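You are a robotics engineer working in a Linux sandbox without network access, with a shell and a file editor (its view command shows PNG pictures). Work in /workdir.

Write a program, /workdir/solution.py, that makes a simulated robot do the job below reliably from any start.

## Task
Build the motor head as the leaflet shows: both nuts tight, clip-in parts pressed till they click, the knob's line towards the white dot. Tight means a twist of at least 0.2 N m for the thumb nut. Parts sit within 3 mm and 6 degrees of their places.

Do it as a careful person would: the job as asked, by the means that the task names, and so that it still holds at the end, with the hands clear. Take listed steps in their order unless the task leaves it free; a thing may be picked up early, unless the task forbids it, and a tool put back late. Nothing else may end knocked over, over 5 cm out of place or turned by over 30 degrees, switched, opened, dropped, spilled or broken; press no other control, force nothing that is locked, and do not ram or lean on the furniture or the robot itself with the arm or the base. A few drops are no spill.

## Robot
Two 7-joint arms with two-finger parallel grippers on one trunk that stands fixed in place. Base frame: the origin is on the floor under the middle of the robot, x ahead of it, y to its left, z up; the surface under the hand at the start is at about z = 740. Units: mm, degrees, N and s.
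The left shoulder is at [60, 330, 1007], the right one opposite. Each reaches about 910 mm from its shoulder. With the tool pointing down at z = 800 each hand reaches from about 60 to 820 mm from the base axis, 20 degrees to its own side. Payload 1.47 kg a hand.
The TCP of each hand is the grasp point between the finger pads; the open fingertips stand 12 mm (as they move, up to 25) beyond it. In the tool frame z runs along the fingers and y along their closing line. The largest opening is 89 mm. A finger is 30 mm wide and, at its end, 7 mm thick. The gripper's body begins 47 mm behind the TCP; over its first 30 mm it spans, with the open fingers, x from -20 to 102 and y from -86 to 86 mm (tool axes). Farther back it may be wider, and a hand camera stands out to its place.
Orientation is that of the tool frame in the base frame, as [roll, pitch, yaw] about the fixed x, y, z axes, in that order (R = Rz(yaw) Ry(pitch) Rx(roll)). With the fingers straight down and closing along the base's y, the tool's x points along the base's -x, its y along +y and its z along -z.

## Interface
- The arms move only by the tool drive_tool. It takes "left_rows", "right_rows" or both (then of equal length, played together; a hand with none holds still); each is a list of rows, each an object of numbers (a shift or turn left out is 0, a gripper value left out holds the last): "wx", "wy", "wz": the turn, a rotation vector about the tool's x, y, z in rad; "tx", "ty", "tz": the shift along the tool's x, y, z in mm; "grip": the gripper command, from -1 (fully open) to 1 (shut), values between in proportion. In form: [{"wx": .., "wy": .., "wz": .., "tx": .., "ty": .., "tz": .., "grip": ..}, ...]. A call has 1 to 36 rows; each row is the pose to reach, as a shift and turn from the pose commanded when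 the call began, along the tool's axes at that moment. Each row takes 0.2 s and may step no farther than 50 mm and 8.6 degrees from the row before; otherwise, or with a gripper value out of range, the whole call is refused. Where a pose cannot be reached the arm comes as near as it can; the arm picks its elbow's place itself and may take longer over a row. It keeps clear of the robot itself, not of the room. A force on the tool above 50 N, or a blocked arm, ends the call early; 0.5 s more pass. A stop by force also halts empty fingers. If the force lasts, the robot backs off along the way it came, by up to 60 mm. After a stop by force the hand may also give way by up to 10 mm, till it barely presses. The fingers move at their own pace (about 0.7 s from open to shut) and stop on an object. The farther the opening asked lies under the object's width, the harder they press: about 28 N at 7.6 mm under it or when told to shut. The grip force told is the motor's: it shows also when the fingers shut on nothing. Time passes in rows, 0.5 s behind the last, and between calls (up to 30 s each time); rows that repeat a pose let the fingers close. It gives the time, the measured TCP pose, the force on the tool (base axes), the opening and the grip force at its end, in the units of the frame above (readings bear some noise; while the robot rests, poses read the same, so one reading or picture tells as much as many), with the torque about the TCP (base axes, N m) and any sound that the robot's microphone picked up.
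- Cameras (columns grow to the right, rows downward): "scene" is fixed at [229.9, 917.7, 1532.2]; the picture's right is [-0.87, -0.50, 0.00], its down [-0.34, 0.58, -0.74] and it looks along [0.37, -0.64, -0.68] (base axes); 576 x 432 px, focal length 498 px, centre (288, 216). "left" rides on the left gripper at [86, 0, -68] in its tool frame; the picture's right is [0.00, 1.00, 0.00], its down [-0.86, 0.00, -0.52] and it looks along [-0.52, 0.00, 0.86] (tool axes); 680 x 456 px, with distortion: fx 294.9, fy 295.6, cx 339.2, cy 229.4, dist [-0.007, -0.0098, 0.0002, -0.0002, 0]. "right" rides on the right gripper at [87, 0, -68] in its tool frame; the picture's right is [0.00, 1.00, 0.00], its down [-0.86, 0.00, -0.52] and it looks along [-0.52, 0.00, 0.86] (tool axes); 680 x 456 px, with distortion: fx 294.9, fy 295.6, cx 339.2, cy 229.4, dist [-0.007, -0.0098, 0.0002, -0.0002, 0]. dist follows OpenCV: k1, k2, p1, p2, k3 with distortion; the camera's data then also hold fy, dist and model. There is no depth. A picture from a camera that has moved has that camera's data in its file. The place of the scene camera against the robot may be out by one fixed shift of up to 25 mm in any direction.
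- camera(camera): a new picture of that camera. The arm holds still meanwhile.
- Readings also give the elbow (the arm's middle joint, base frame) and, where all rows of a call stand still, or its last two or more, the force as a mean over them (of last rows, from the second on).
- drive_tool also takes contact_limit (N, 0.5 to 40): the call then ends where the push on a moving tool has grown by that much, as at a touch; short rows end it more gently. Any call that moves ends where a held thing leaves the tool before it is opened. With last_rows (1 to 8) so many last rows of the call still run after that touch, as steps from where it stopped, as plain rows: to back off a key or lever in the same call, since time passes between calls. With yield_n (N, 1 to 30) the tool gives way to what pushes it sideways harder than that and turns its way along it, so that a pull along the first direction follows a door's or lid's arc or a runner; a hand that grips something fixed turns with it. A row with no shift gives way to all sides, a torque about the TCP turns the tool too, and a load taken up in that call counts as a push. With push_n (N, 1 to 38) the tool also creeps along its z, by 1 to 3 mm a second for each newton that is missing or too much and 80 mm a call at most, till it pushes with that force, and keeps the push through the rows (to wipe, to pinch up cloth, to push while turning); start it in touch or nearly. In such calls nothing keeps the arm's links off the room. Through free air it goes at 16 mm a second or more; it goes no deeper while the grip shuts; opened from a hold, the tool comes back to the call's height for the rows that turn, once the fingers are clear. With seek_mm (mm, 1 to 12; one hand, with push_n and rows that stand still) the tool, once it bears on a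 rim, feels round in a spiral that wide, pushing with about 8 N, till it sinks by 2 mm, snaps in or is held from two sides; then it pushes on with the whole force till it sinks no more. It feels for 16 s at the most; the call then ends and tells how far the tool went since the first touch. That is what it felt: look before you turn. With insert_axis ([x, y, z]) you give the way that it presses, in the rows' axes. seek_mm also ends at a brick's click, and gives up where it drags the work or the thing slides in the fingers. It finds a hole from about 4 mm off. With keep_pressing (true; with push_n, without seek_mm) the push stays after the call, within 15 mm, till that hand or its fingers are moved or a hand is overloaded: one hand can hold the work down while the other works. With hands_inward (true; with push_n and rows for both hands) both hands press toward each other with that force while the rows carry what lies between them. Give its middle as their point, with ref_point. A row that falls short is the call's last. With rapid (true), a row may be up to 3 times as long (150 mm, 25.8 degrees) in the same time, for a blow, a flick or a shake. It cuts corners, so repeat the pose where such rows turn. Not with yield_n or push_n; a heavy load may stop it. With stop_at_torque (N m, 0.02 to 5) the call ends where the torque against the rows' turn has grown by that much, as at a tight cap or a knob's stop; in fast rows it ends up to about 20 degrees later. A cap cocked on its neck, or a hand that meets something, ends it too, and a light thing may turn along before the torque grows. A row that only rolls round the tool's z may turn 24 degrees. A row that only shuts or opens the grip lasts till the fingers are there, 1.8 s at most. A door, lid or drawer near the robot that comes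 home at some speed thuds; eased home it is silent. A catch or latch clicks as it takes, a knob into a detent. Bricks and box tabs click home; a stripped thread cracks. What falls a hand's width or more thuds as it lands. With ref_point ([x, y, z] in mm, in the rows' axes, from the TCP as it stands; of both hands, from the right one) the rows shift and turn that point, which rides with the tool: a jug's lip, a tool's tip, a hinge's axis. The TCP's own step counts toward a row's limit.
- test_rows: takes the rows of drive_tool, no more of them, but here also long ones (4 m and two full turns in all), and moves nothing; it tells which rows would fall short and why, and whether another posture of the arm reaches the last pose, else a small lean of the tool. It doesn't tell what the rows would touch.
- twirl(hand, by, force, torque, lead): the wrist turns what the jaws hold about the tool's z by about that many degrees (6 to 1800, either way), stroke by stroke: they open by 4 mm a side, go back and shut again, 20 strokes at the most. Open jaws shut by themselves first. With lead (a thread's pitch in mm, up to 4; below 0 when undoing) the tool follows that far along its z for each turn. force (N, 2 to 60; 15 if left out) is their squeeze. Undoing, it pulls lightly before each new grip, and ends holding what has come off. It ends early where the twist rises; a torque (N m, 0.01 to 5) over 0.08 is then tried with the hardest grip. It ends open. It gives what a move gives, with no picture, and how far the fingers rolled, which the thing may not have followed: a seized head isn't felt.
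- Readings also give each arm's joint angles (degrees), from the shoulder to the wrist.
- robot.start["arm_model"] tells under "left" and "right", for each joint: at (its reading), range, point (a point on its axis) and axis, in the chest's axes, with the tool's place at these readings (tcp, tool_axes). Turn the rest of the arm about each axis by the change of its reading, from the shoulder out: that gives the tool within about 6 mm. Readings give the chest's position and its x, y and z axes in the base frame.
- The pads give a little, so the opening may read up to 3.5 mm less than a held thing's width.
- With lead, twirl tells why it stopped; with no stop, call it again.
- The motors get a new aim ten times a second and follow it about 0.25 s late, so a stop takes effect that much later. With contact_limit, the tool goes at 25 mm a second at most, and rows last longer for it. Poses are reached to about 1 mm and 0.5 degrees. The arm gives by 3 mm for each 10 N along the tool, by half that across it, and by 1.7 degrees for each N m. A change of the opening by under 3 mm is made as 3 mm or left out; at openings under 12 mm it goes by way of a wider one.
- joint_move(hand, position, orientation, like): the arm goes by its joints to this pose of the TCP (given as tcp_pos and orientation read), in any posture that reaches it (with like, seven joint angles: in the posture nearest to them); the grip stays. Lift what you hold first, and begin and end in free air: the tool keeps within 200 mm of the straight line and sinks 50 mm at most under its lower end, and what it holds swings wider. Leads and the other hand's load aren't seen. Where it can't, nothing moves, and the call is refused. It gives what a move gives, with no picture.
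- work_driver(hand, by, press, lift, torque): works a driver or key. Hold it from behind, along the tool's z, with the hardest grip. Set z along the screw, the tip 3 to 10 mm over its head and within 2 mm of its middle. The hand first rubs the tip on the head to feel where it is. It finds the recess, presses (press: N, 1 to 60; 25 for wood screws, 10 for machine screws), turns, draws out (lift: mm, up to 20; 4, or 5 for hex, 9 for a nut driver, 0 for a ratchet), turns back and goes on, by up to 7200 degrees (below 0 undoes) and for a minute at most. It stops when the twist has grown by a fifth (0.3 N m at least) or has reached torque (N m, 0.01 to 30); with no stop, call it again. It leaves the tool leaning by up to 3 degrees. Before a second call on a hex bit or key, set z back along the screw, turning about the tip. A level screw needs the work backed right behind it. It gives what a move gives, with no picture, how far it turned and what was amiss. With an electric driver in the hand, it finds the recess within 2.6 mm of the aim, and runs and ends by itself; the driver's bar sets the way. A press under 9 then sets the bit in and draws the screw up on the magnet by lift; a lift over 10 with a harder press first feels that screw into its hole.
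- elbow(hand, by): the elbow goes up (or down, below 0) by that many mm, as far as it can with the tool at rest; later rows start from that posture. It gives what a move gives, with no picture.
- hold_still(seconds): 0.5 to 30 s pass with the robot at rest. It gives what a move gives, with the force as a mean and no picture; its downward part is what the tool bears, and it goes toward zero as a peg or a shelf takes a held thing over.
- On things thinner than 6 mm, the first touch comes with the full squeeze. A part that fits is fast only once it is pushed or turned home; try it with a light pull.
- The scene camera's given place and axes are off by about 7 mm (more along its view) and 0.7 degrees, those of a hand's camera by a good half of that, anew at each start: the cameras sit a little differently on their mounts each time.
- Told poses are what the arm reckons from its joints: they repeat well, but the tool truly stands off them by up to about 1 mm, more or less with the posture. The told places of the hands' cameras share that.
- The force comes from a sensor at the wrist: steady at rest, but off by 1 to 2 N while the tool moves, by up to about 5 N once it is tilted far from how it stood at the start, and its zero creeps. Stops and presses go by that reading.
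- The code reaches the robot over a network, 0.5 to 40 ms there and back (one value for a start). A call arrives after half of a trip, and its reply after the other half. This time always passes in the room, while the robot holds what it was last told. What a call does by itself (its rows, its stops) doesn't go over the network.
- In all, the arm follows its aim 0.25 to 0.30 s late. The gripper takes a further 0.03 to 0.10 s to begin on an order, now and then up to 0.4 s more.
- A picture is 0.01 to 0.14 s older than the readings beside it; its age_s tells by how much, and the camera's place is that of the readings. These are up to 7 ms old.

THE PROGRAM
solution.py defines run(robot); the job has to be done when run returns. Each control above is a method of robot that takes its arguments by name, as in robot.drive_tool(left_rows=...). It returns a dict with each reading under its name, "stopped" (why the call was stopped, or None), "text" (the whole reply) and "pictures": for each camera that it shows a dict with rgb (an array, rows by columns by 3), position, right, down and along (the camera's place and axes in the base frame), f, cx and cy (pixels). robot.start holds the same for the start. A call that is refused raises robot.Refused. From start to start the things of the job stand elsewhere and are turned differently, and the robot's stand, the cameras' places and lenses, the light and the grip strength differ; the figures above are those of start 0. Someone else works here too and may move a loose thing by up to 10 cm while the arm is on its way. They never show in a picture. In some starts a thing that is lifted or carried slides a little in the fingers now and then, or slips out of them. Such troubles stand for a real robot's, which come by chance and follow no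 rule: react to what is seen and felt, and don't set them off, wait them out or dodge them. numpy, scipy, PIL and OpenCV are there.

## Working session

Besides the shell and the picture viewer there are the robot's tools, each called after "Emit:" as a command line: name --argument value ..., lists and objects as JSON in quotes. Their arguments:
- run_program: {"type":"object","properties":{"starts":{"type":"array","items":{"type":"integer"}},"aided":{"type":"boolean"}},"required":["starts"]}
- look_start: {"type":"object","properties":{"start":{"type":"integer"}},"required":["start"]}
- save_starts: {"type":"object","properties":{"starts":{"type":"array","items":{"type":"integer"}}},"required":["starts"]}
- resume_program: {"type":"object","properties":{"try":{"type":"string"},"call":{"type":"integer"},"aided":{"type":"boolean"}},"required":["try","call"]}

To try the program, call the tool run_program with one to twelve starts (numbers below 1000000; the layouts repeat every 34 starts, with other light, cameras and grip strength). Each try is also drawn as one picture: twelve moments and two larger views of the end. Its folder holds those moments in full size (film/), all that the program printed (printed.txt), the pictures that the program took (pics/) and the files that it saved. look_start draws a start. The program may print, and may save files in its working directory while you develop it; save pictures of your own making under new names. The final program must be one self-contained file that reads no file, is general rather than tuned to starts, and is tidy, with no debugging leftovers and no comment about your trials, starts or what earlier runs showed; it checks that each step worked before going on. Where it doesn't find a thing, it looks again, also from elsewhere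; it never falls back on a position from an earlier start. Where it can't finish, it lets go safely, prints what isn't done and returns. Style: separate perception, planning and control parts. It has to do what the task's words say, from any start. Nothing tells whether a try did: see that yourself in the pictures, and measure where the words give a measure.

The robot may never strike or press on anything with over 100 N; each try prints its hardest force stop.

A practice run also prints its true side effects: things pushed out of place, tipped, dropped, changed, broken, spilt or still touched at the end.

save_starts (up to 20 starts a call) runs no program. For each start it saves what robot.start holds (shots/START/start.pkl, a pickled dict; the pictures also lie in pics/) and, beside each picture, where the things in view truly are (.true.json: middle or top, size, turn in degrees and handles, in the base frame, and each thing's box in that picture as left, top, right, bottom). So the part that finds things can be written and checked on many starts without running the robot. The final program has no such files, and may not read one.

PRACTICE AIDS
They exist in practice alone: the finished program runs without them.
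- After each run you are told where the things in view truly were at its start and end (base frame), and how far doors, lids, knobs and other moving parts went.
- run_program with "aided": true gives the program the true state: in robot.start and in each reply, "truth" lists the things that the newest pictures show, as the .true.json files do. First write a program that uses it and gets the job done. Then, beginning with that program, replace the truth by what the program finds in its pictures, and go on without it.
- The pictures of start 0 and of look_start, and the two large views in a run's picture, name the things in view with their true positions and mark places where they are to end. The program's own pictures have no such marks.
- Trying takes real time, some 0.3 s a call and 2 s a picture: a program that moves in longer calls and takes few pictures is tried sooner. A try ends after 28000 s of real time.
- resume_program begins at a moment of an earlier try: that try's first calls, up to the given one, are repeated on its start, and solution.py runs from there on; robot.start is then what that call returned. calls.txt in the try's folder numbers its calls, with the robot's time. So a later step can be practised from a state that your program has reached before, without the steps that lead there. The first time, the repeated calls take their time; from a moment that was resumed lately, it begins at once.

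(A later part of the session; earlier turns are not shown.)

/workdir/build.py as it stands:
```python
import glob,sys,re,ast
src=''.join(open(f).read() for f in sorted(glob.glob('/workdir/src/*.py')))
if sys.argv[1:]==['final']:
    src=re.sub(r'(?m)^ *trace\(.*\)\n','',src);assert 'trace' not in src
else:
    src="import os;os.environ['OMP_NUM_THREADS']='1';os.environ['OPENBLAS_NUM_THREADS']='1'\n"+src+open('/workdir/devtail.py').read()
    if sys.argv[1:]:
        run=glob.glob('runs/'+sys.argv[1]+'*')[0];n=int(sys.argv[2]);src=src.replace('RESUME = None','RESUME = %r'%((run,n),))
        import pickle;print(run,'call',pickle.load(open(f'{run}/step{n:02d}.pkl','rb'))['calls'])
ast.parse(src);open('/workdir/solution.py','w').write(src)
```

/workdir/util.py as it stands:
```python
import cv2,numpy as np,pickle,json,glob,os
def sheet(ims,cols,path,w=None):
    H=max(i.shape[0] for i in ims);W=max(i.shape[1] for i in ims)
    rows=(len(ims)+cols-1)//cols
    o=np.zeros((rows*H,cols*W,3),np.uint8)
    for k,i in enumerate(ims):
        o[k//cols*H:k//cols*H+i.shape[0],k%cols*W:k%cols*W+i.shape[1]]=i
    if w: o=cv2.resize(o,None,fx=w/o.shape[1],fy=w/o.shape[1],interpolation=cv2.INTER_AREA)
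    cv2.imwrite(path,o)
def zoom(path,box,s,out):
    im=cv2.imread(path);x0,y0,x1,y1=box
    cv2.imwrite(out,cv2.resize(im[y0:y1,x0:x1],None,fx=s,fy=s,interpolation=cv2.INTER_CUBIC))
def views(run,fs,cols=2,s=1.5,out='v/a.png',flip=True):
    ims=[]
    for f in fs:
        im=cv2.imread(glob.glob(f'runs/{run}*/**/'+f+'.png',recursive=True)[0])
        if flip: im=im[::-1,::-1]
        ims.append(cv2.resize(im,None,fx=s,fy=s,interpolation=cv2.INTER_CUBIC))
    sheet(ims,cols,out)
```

View /workdir/runs/021_start38/film.png

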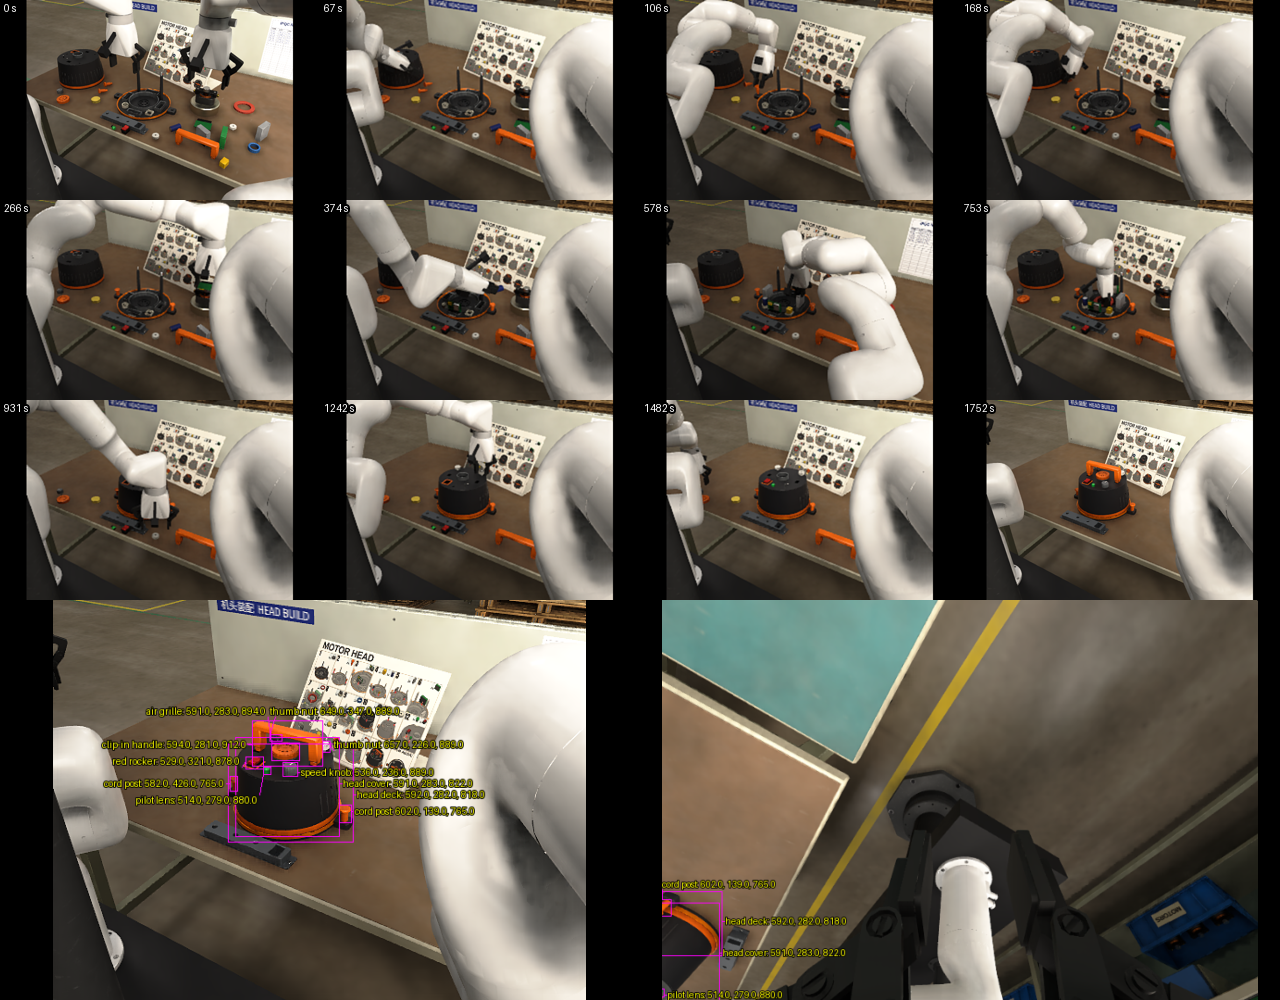

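```bash
cd /workdir && wc -l src/*.py devtail.py dev.py build.py && cat src/10_geometry.py src/20_catalogue.py
```

```text
   275 src/10_geometry.py
   277 src/20_catalogue.py
   566 src/30_perception.py
   435 src/40_planning.py
   164 src/50_control.py
   180 src/60_job.py
    68 devtail.py
    55 dev.py
    10 build.py
  2030 total
"""Builds the motor head of the leaflet with a two-armed robot.

Parts of this file: geometry, the catalogue of parts, perception, planning, control and the job.
Lengths are in mm, angles in degrees, forces in N; a pose is a 4 x 4 matrix.
"""
import copy
import functools
import itertools
import re
from dataclasses import dataclass, field

import cv2
import numpy as np
from scipy import ndimage
from scipy.spatial.transform import Rotation

# ======================================================================================
# Geometry
# ======================================================================================

X, Y, Z = np.eye(3)


def pose(rotation=np.eye(3), position=(0, 0, 0)):
    matrix = np.eye(4)
    matrix[:3, :3], matrix[:3, 3] = rotation, position
    return matrix


def shift(x=0.0, y=0.0, z=0.0):
    return pose(position=(x, y, z))


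def turn(axis, degrees):
    return pose(cv2.Rodrigues(np.radians(degrees) * np.asarray(axis, float))[0])


def inverse(matrix):
    return pose(matrix[:3, :3].T, -matrix[:3, :3].T @ matrix[:3, 3])


def moved(matrix, points):
    return np.asarray(points) @ matrix[:3, :3].T + matrix[:3, 3]


def unit(vectors):
    return vectors / np.maximum(np.linalg.norm(vectors, axis=-1, keepdims=True), 1e-9)


def dot(a, b):
    return np.einsum("...i,...i->...", a, b)


def rotation_vector(matrix):
    return Rotation.from_matrix(matrix[:3, :3]).as_rotvec()


def angle_between(a, b):
    cosine = (np.trace(a[:3, :3].T @ b[:3, :3]) - 1) / 2
    return float(np.degrees(np.arccos(np.clip(cosine, -1, 1))))


def distance(a, b):
    return float(np.linalg.norm(a[:3, 3] - b[:3, 3]))


def lean(matrix):
    """Angle between the pose's z axis and the vertical."""
    return float(np.degrees(np.arccos(np.clip(matrix[2, 2], -1, 1))))


def heading(vector):
    return float(np.degrees(np.arctan2(vector[1], vector[0])))


def between(a, b, share):
    """The pose a given share of the way from a to b."""
    spin = cv2.Rodrigues(rotation_vector(inverse(a) @ b) * share)[0]
    return pose(a[:3, :3] @ spin, a[:3, 3] + share * (b[:3, 3] - a[:3, 3]))


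def twisted(matrix, twist, centre):
    """The pose after a small shift and a turn (rad) about a centre, both in the outer frame."""
    spin = cv2.Rodrigues(np.asarray(twist[3:], float))[0]
    return pose(spin, centre + twist[:3] - spin @ centre) @ matrix


class Solid:
    """An upright box or cylinder, which may be hollow. One of no height is a mark on a face."""

    def __init__(self, size, z, colour, at=(0, 0), hole=None, bevel=0.0, edges=True):
        self.round = np.isscalar(size)
        self.half = np.append(np.broadcast_to(size, 2), z[1] - z[0]) / 2
        self.centre = np.array([at[0], at[1], (z[0] + z[1]) / 2], float)
        self.hole = None if hole is None else np.broadcast_to(hole, 2) / 2
        self.colour, self.bevel, self.edges = colour, bevel, edges
        self.flat = z[1] == z[0]

    def _across(self, local, half):
        """Signed distance from an outline of this solid's kind, seen along z."""
        if self.round:
            return np.hypot(local[..., 0], local[..., 1]) - half[0]
        a, b = np.abs(local[..., 0]) - half[0], np.abs(local[..., 1]) - half[1]
        return np.hypot(np.maximum(a, 0), np.maximum(b, 0)) + np.minimum(np.maximum(a, b), 0)

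    def clearance(self, points):
        local = points - self.centre
        side = self._across(local, self.half)
        if self.hole is not None:
            side = np.maximum(side, -self._across(local, self.hole))
        end = np.abs(local[..., 2]) - self.half[2]
        return np.hypot(np.maximum(side, 0), np.maximum(end, 0)) + np.minimum(np.maximum(side, end), 0)

    def _span(self, start, ray, half):
        """Where rays enter and leave the endless prism over an outline."""
        if self.round:
            a = ray[:, 0] ** 2 + ray[:, 1] ** 2 + 1e-12
            b = (start[..., 0] * ray[:, 0] + start[..., 1] * ray[:, 1]) / a
            square = b * b - (start[..., 0] ** 2 + start[..., 1] ** 2 - half[0] ** 2) / a
            root = np.sqrt(np.maximum(square, 0))
            return -b - root, -b + root
        middle, reach = -start[..., :2] / ray[:, :2], half[:2] / np.abs(ray[:, :2])
        return (middle - reach).max(1), (middle + reach).min(1)

    def hit(self, start, ray):
        """How far rays go till they meet this solid (inf where they miss it)."""
        start = start - self.centre
        near, far = self._span(start, ray, self.half)
        middle, reach = -start[..., 2] / ray[:, 2], max(self.half[2], 0.02) / np.abs(ray[:, 2])
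        near = np.maximum(np.maximum(near, middle - reach), 0)
        far = np.minimum(far, middle + reach)
        if self.hole is not None:
            into, out = self._span(start, ray, self.hole)
            near = np.where((into <= near) & (near < out), out, near)
        return np.where(near < far, near, np.inf)

    def _outline(self, half, spacing):
        """Points along an outline, with their outward normals."""
        if self.round:
            count = max(12, int(2 * np.pi * half[0] / spacing))
            angles = (np.arange(count) + 0.5) * 2 * np.pi / count
            normals = np.stack([np.cos(angles), np.sin(angles), 0 * angles], 1)
            return normals * half[0], normals
        points, normals = [], []
        for normal, along, out, length in ((X, Y, half[0], half[1]), (Y, X, half[1], half[0])):
            for sign, step in itertools.product((1, -1), spread(length, spacing)):
                points.append(sign * out * normal + step * along)
                normals.append(sign * normal)
        return np.array(points), np.array(normals)

    def edge_samples(self, spacing):
        """Rows of (point on the edge's core, the normals of its two faces, rounding radius)."""
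        rows = []

        def add(points, first, second, radius):
            points, first, second = np.broadcast_arrays(points + self.centre, first, second)
            rows.append(np.c_[points, first, second, np.full(len(points), radius)])

        core = self.half - self.bevel
        points, normals = self._outline(core, spacing)
        for up in (1,) if self.flat else (1, -1):
            add(points + up * core[2] * Z, up * Z, normals, self.bevel)
            if self.hole is not None:
                inner, outward = self._outline(self.hole, spacing)
                add(inner + up * self.half[2] * Z, up * Z, -outward, 0.0)
        if not self.round and self.half[2] > 2:
            heights = spread(core[2], spacing)[:, None] * Z
            for a, b in itertools.product((1, -1), repeat=2):
                add(heights + core * (a, b, 0), a * X, b * Y, self.bevel)
        return np.vstack(rows)

    def surface_samples(self, spacing):
        """Points spread over the faces, and their normals."""
        points, normals = [], []
        outlines = [(self.half, 1)] + ([(self.hole, -1)] if self.hole is not None else [])
        for half, sign in [] if self.flat else outlines:
            ring, outward = self._outline(half, spacing)
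            for height in spread(self.half[2], spacing):
                points.append(ring + height * Z)
                normals.append(sign * outward)
        face = np.array([(x, y, 0) for x in spread(self.half[0], spacing) for y in spread(self.half[1], spacing)])
        if self.hole is not None:
            face = np.vstack([face[self._across(face, self.hole) > 0.5],
                              self._outline((self.hole + self.half[:2]) / 2, 2 * spacing)[0]])
        face = face[self._across(face, self.half) < 0]
        for up in (1,) if self.flat else (1, -1):
            points.append(face + up * self.half[2] * Z)
            normals.append(np.tile(up * Z, (len(face), 1)))
        return np.vstack(points) + self.centre, np.vstack(normals)

    def hull_points(self):
        """Corners of the solid's convex hull."""
        if self.round:
            angles = np.arange(24) * np.pi / 12
            ring = np.stack([np.cos(angles), np.sin(angles), 0 * angles], 1) * self.half[0]
        else:
            ring = np.array([(1, 1, 0), (1, -1, 0), (-1, -1, 0), (-1, 1, 0)]) * self.half
        return np.vstack([ring + self.half[2] * Z, ring - self.half[2] * Z]) + self.centre


def spread(half, spacing):
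    """Evenly spread values between -half and half."""
    count = max(1, int(round(2 * half / spacing)))
    return (np.arange(count) + 0.5) * 2 * half / count - half


class Shape:
    """A rigid union of solids, with points sampled on its edges and faces."""

    def __init__(self, solids, spacing=3.0):
        self.solids = solids
        self.bulk = [s for s in solids if not s.flat]
        self.hull = np.vstack([s.hull_points() for s in solids])
        self.low, self.high = self.hull.min(0), self.hull.max(0)
        self.centre = (self.low + self.high) / 2
        self.radius = float(np.linalg.norm(self.hull - self.centre, axis=1).max())
        edges, faces = [], []
        for index, solid in enumerate(solids):
            others = [s for s in self.bulk if s is not solid]
            if solid.edges:
                rows = solid.edge_samples(spacing)
                first, second = rows[:, 3:6], rows[:, 6:9]
                corner = rows[:, :3] + rows[:, 9:] * (first + second)
                bare = self._outside(others, corner + 0.3 * (first - second))
                if not solid.flat:
                    bare &= self._outside(others, corner + 0.3 * (second - first))
                edges.append(np.c_[rows, np.full(len(rows), index)][bare])
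            points, normals = solid.surface_samples(spacing)
            marks = [s for s in solids[index + 1:] if s.flat]
            bare = self._outside(others, points + 0.2 * normals) & self._outside(marks, points, 0.05)
            faces.append(np.c_[points, normals, np.full(len(points), index)][bare])
        self.edges = np.vstack(edges) if edges else np.zeros((0, 11))
        faces = np.vstack(faces)
        self.points, self.normals, self.owner = faces[:, :3], faces[:, 3:6], faces[:, 6].astype(int)
        self.spacing = spacing

    @staticmethod
    def _outside(solids, points, margin=0.0):
        free = np.ones(len(points), bool)
        for solid in solids:
            free &= solid.clearance(points) > margin
        return free

    def clearance(self, points):
        return np.min([solid.clearance(points) for solid in self.bulk], 0)

    def hit(self, start, ray):
        ray = np.where(np.abs(ray) < 1e-9, 1e-9, ray)
        return np.min([solid.hit(start, ray) for solid in self.bulk], 0)

    def contours(self, eye):
        """The edges that face an eye: points, tangents, probes just off the solid, solid indices, outline flags."""
        core, first, second = self.edges[:, :3], self.edges[:, 3:6], self.edges[:, 6:9]
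        radius, owner = self.edges[:, 9:10], self.edges[:, 10].astype(int)
        sight, tangent, middle = unit(eye - core), np.cross(first, second), unit(first + second)
        mark = np.array([s.flat for s in self.solids])[owner]
        front, other = dot(first, sight) > 0, dot(second, sight) > 0
        outline = (front != other) & ~mark
        grazing = unit(np.cross(tangent, sight))
        grazing *= np.sign(dot(grazing, middle))[:, None]
        normal = np.where(outline[:, None], grazing, middle)
        keep = (front | (other & ~mark)) & (np.abs(dot(tangent, sight)) < 0.95)
        probe = core + radius * (first + second) + 0.3 * middle
        parts = [[a[keep] for a in (core + radius * normal, tangent, probe, owner, outline)]]
        for index, solid in enumerate(self.solids):
            towards = (eye - solid.centre) * (1, 1, 0)
            span = np.linalg.norm(towards)
            if solid.round and solid.edges and solid.half[2] > 1.5 and span > 1.2 * solid.half[0]:
                heights = spread(solid.half[2] - solid.bevel, self.spacing)[:, None] * Z
                for sign in (1, -1):
                    side = turn(Z, sign * np.degrees(np.arccos(solid.half[0] / span)))[:3, :3] @ towards / span
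                    line = solid.centre + heights + side * solid.half[0]
                    parts.append([line, np.tile(Z, (len(line), 1)), line + 0.3 * side,
                                  np.full(len(line), index), np.ones(len(line), bool)])
        return [np.concatenate(column) for column in zip(*parts)]


# ======================================================================================
# Catalogue: what the things look like, how they may lie, where they are held and where they belong
# ======================================================================================

ORANGE, RED, YELLOW, GREEN, BLUE, NAVY, WHITE, GREY, SLATE, BLACK, TABLE, ANY, PRINT = range(13)

TABLE_TOP, TABLE_WIDTH = 740.0, 1350.0

UPRIGHT, UPSIDE_DOWN = np.eye(4), turn(X, 180)
ON_X_SIDE, ON_Y_SIDE = turn(Y, 90), turn(X, 90)


@dataclass(eq=False)
class Grip:
    """A place to hold a part: the pads close along an axis of the part, on a patch of its faces."""
    axis: np.ndarray
    width: float
    centre: tuple
    patch: tuple             # the patch's size across and along the part's z; a line on a round face
    penalty: float = 0.0
    headings: int = 1        # in how many directions about the part's z the same grip can be taken
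    steepest: float = 180.0  # how far the tool may lean from the part's z


@dataclass(eq=False)
class Kind:
    """One kind of thing. Its frame has z along the way it is put in, and the origin at its foot."""
    name: str
    shape: Shape
    colour: int
    order: int = 1           # how often it looks the same in one turn about z; 0 if it is round
    rests: tuple = (UPRIGHT,)
    rare_rests: tuple = ()
    reversible: bool = False
    grips: tuple = ()
    entry: float = 0.0       # its way from the mouth of its place down to its seat
    clips: bool = False
    soft: bool = False
    press_at: tuple = ((0, 0),)

    def resting(self, rest):
        """The pose in which it lies so on the table, with its middle over the origin."""
        centred = rest @ shift(*-self.shape.centre)
        return shift(z=TABLE_TOP - moved(centred, self.shape.hull)[:, 2].min()) @ centred

    def symmetries(self, steps=12):
        """The turns that leave it looking the same."""
        count = self.order or steps
        turns = [turn(Z, 360 * k / count) for k in range(count)]
        if self.reversible:
            turns += [t @ shift(z=self.shape.high[2]) @ UPSIDE_DOWN for t in turns]
        return turns


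@dataclass(eq=False)
class Thing:
    kind: Kind
    pose: np.ndarray

    @property
    def centre(self):
        return moved(self.pose, self.kind.shape.centre)


def clearance(points, things, limit=30.0):
    """How far points are from the nearest of some things, up to a limit; below 0 inside one."""
    flat = points.reshape(-1, 3)
    nearest = np.full(len(flat), limit)
    low, high = flat.min(0) - limit, flat.max(0) + limit
    for thing in things:
        shape, centre = thing.kind.shape, thing.centre
        if (centre + shape.radius > low).all() and (centre - shape.radius < high).all():
            local = moved(inverse(thing.pose), flat)
            near = (np.abs(local - shape.centre) < shape.high - shape.centre + limit).all(1)
            if near.any():
                nearest[near] = np.minimum(nearest[near], shape.clearance(local[near]))
    return nearest.reshape(points.shape[:-1])


def mirrored(make):
    return [make(1), make(-1)]


def mark(size, z, colour, at=(0, 0), **options):
    return Solid(size, (z, z), colour, at, **options)


DECK_FLOOR, COVER_TOP = 8.0, 132.0

DECK = Kind("deck", Shape([
    Solid(241, (0, DECK_FLOOR), BLACK, edges=False),
    Solid(247, (7, 16), ORANGE, hole=241),
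    Solid(139, (DECK_FLOOR, 30), BLACK, hole=133),
    Solid(55.5, (DECK_FLOOR, 14.5), BLACK, hole=49.6),
    *mirrored(lambda s: Solid((29.4, 63.6), (DECK_FLOOR, 26), BLACK, (86 * s, 0), hole=(23.3, 57.6))),
    Solid((67.5, 23.3), (DECK_FLOOR, 18), BLACK, (0, -86), hole=(61.5, 17.5)),
    Solid((71.4, 27.3), (DECK_FLOOR, 26), BLACK, (0, 87), hole=(65.3, 21.3)),
    Solid(31, (DECK_FLOOR, 22), WHITE, (-62, -62), hole=24),
    Solid((29.4, 29.4), (DECK_FLOOR, 18), WHITE, (62, -62), hole=(23.2, 23.2)),
    *mirrored(lambda s: Solid((36, 34), (0, 15), BLACK, (142 * s, 0), bevel=2)),
    *mirrored(lambda s: mark(11, 15, BLACK, (144 * s, 0))),
    *mirrored(lambda s: Solid(14, (DECK_FLOOR, 138), BLACK, (61 * s, 61))),
    *mirrored(lambda s: Solid(6, (138, 156), ANY, (61 * s, 61))),
], 4), BLACK)

COVER = Kind("cover", Shape([
    Solid(232, (0, 6), BLACK, edges=False),
    Solid(237, (6, 18), ORANGE),
    *[Solid(229 - 5.5 * k, (18 + 28 * k, 46 + 28 * k), BLACK, edges=False) for k in range(4)],
    Solid(210, (COVER_TOP - 2, COVER_TOP), BLACK),
    Solid(52, (COVER_TOP, 148.5), BLACK, hole=44),
    Solid(5.7, (COVER_TOP, 143), ANY, (44, -58)),
    mark((33, 40), COVER_TOP, ORANGE, (-42, -60), hole=(24, 31)),
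    mark(5.4, COVER_TOP, WHITE, (44, -35)),
    mark(10.5, COVER_TOP, BLACK, (0, -78)),
    *mirrored(lambda s: mark(7.8, COVER_TOP, BLACK, (61 * s, 61))),
    *mirrored(lambda s: mark((15, 24), COVER_TOP, BLACK, (70 * s, 0))),
], 4), BLACK, grips=(Grip(Y, 52, (0, 0, 140.5), (0, 16), headings=24, steepest=30),), entry=18, press_at=())

RACK = Kind("rack", Shape([
    Solid((200, 40), (0, 22), SLATE, bevel=1.5),
    Solid((226, 30), (0, 3), ANY, edges=False),
    *[mark(size, 22, BLACK, (x, 0)) for size, x in ((11, -84), (11, -27), (10.2, 25), ((23.3, 30.4), 77))],
]), SLATE)

LEAFLET = Kind("leaflet", Shape([Solid((420, 301), (-3, 0), PRINT)], 10), WHITE, rests=(turn(X, 60),))

LEAFLET_FOOT = Kind("leaflet's foot", Shape([Solid((420, 190), (0, 3), PRINT, (0, 95))], 20), WHITE)
FOOT_UNDER_LEAFLET = shift(y=-150.5) @ turn(X, -60)

POST = Kind("cord post", Shape([
    Solid(9.4, (0, 13), ORANGE, bevel=1), Solid(15.7, (13, 39), ORANGE), Solid(25, (39, 45), ORANGE, bevel=2),
], 2), ORANGE, order=0, rests=(turn(Y, 80),), rare_rests=(UPSIDE_DOWN,),
    grips=(Grip(Y, 25, (0, 0, 42), (0, 5)),), entry=13, clips=True)

BOARD = Kind("speed board", Shape([
    Solid((60, 16), (0, 10.5), BLACK, bevel=1), Solid((68, 2), (10.5, 56), GREEN, (0, 3)),
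    Solid((26, 10), (20, 50), ANY, (15, -3)), Solid((19, 7), (41, 51), YELLOW, (-18, -1.5)),
]), GREEN, rests=(UPRIGHT, ON_Y_SIDE), rare_rests=(turn(X, -95),),
    grips=(Grip(X, 68, (0, 3, 34), (2, 44)),), entry=10, clips=True, press_at=((0, 3),))

CAPACITOR = Kind("capacitor", Shape([
    Solid(22, (0, 46), NAVY, bevel=1), mark(19, 46, WHITE),
], 2), NAVY, order=0, rests=(UPRIGHT, ON_X_SIDE), rare_rests=(UPSIDE_DOWN,),
    grips=(Grip(Y, 22, (0, 0, 23), (0, 44)), Grip(Z, 46, (0, 0, 23), (14, 14), 3)), entry=14, clips=True)

RELAY = Kind("relay", Shape([
    Solid((22, 22), (0, 30), YELLOW, bevel=1.5),
], 2), YELLOW, order=4, rests=(UPRIGHT, ON_X_SIDE), reversible=True,
    grips=(Grip(Y, 22, (0, 0, 15), (19, 27)), Grip(Z, 30, (0, 0, 15), (19, 19), 3)), entry=10, clips=True)

SILENCER = Kind("silencer", Shape([
    Solid((22, 56), (0, 66), GREY, bevel=2),
]), GREY, order=2, rare_rests=(ON_X_SIDE, ON_Y_SIDE), reversible=True,
    grips=(Grip(X, 22, (0, 0, 33), (52, 62)), Grip(Y, 56, (0, 0, 33), (18, 62), 4)), entry=18, soft=True)

FILTER = Kind("exhaust filter", Shape([
    Solid((64, 20), (0, 60), GREEN, hole=None, bevel=1),
    Solid((52, 20.6), (6, 52), ANY, edges=False),
]), GREEN, order=2, rare_rests=(ON_X_SIDE, ON_Y_SIDE),
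    grips=(Grip(Y, 20, (0, 0, 30), (60, 58)), Grip(X, 64, (0, 0, 30), (18, 58), 4)), entry=18)

GASKET = Kind("gasket", Shape([
    Solid(92, (0, 10), RED, hole=59, bevel=1),
]), RED, order=0, reversible=True, grips=(Grip(Y, 20.6, (0, 35.7, 5), (24, 9)),), entry=10, soft=True,
    press_at=((0, 38), (33, -19), (-33, -19)))

MOTOR = Kind("motor", Shape([
    Solid(129, (0, 40), ANY, bevel=4), Solid((80, 60), (40, 78), BLACK, bevel=4),
    Solid(56, (78, 88), ANY, edges=False), Solid((97, 27.5), (88, 98.4), BLACK, bevel=2),
    Solid((118, 14), (78, 90), ANY, edges=False), Solid(28, (98.4, 113), WHITE, bevel=1),
]), BLACK, order=2, grips=(Grip(Y, 60, (0, 0, 59), (30, 30), steepest=45),), entry=12)

MOUNT = Kind("motor mount", Shape([
    Solid(42, (0, 15), BLUE, hole=30.5, bevel=1),
], 2), BLUE, order=0, rare_rests=(ON_X_SIDE,), reversible=True,
    grips=(Grip(Y, 42, (0, 0, 7.5), (0, 14)),), entry=14.5, soft=True, press_at=((0, 18), (0, -18)))

NUT = Kind("thumb nut", Shape([
    Solid(13.7, (0, 7), ANY), Solid(27, (7, 18), WHITE, bevel=1), mark(6, 18, BLACK),
], 2), WHITE, order=0, rare_rests=(UPSIDE_DOWN,), grips=(Grip(Y, 27, (0, 0, 12.5), (0, 10)),), entry=16, press_at=())

LAMP = Kind("pilot lens", Shape([
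    Solid(8.6, (0, 11.7), BLACK, bevel=1), Solid(14, (11.7, 17), GREEN), Solid(14, (13, 22.3), GREEN, bevel=2.5),
], 1.5), GREEN, order=0, rests=(ON_X_SIDE,), rare_rests=(UPSIDE_DOWN,),
    grips=(Grip(Y, 14, (0, 0, 16), (0, 8)),), entry=11.7, clips=True)

ROCKER = Kind("rocker", Shape([
    Solid((21.5, 28.7), (0, 16.8), BLACK), Solid((26, 33), (16.8, 19), BLACK), Solid((18, 25), (19, 25), RED, bevel=1),
], 2), RED, order=2, rests=(UPRIGHT, turn(Y, 82), turn(X, 82)), rare_rests=(UPSIDE_DOWN,),
    grips=(Grip(X, 26, (0, 0, 18), (33, 2)), Grip(Y, 33, (0, 0, 18), (26, 2))), entry=16.8, clips=True)

KNOB = Kind("knob", Shape([
    Solid(29, (0, 17.8), GREY, bevel=1.5), mark((3, 13), 17.8, WHITE, (0, 7)),
], 1.5), GREY, rare_rests=(UPSIDE_DOWN, ON_X_SIDE),
    grips=(Grip(Y, 29.7, (0, 0, 9), (0, 15), headings=24),), entry=10, clips=True)

PAD = Kind("air filter pad", Shape([
    Solid(41, (0, 15), YELLOW, bevel=1.5),
], 2), YELLOW, order=0, rare_rests=(ON_X_SIDE,), reversible=True,
    grips=(Grip(Y, 41, (0, 0, 7.5), (0, 13)),), entry=16.5, soft=True)

CAP = Kind("vent cap", Shape([
    Solid(59, (0, 15), ORANGE, bevel=2), mark(6, 15, BLACK), mark(42, 15, ANY, hole=30, edges=False),
], 2.5), ORANGE, order=0, rare_rests=(UPSIDE_DOWN,), grips=(Grip(Y, 59, (0, 0, 7.5), (0, 13)),), entry=10, clips=True)

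HANDLE = Kind("handle", Shape([
    Solid((160, 26), (49.5, 63.5), ORANGE, bevel=3),
    *mirrored(lambda s: Solid((20, 26), (8.6, 49.5), ORANGE, (70 * s, 0), bevel=2)),
    *mirrored(lambda s: Solid((13.4, 22), (0, 8.6), ORANGE, (70 * s, 0), bevel=1)),
]), ORANGE, order=2, rests=(UPRIGHT, ON_Y_SIDE), rare_rests=(UPSIDE_DOWN,),
    grips=(Grip(Y, 26, (0, 0, 56.5), (60, 9)), Grip(X, 20, (70, 0, 28), (22, 38), 10)), entry=8.6, clips=True,
    press_at=((0, 0),))

# Everything on the table. Of things alike in colour the larger come first, so that no small one is seen in a large one.
LANDMARKS = (LEAFLET, COVER, DECK, RACK, GASKET, HANDLE, FILTER, MOTOR)
SMALL_PARTS = (BOARD, SILENCER, SILENCER, CAP, PAD, MOUNT, RELAY, CAPACITOR, POST, POST, NUT, NUT, KNOB, ROCKER, LAMP)

# Places in the rack in which a part stands upright.
NESTS = ((POST, shift(-84, 0, 9)), (POST, shift(-27, 0, 9)), (LAMP, shift(25, 0, 10.3)), (ROCKER, shift(77, 0, 5.2)))

# The leaflet's steps in their order: the part, what it goes onto, and its seat in that thing's frame.
STEPS = (
    (POST, DECK, shift(-144, 0, 2)), (POST, DECK, shift(144, 0, 2)),
    (BOARD, DECK, shift(0, -86, DECK_FLOOR)),
    (CAPACITOR, DECK, shift(-62, -62, DECK_FLOOR)), (RELAY, DECK, shift(62, -62, DECK_FLOOR)),
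    (SILENCER, DECK, shift(-86, 0, DECK_FLOOR)), (SILENCER, DECK, shift(86, 0, DECK_FLOOR)),
    (FILTER, DECK, shift(0, 87, DECK_FLOOR)),
    (GASKET, DECK, shift(0, 0, DECK_FLOOR)),
    (MOTOR, DECK, shift(0, 0, DECK_FLOOR + 10)),
    (MOUNT, DECK, shift(0, 0, DECK_FLOOR + 10 + 98.4)),
    (COVER, DECK, shift(0, 0, DECK_FLOOR)),
    (NUT, COVER, shift(-61, 61, COVER_TOP)), (NUT, COVER, shift(61, 61, COVER_TOP)),
    (LAMP, COVER, shift(0, -78, COVER_TOP - 11.7)), (ROCKER, COVER, shift(-42, -60, COVER_TOP - 16.8)),
    (KNOB, COVER, shift(44, -58, COVER_TOP + 1)),
    (PAD, COVER, shift(0, 0, COVER_TOP)),
    (CAP, COVER, shift(0, 0, COVER_TOP + 6.5)),
    (HANDLE, COVER, shift(0, 0, COVER_TOP - 8.6)),
)

OPEN = 88.8


def fingertip(opening):
    """How far the fingertips stand beyond the TCP."""
    return np.sqrt(55.0 ** 2 - (opening / 2 - 9) ** 2) - 30.04


@functools.lru_cache(maxsize=None)
def hand_kind(opening):
    """The gripper, its camera and the wrist in the tool frame."""
    tip, side = fingertip(opening), opening / 2

    def finger(s):
        return [Solid((31, 7), (tip - 42, tip), BLACK, (0, s * (side + 3.5))),
                Solid((17, 12), (tip - 42, tip - 7), BLACK, (0, s * (side + 6)), edges=False),
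                Solid((28, 22), (tip - 58, tip - 34), BLACK, (0, s * (side + 8)), edges=False),
                Solid((28, side + 42), (tip - 85, tip - 52), BLACK, (0, s * (side + 42) / 2), edges=False)]
    return Kind("hand", Shape([
        *finger(1), *finger(-1),
        Solid((56, 100), (-80, -46), BLACK, edges=False), Solid((78, 100), (-150, -80), BLACK, edges=False),
        Solid((34, 38), (-132, -83), BLACK, (-46, 0), edges=False),
        Solid((46, 46), (-105, -60), BLACK, (90, 0), edges=False),
        Solid((70, 30), (-165, -105), BLACK, (65, 0), edges=False),
        Solid(96, (-290, -150), ANY, edges=False),
    ], 6), BLACK)


def fingertip_kind():
    """The ends of the open fingers, by which a hand's camera finds out how it sits."""
    tip, side = 11.45, OPEN / 2
    return Kind("fingertips", Shape([solid for s in (1, -1) for solid in (
        Solid((30.9, 5), (tip - 9, tip), BLACK, (0.6, s * (side + 4.5))),
        Solid((29.1, 2), (tip - 9, tip - 0.9), BLACK, (0.6, s * (side + 1))),
        Solid((30.9, 7), (tip - 39, tip - 9), BLACK, (0.6, s * (side + 3.5)), edges=False))], 1), BLACK)
```

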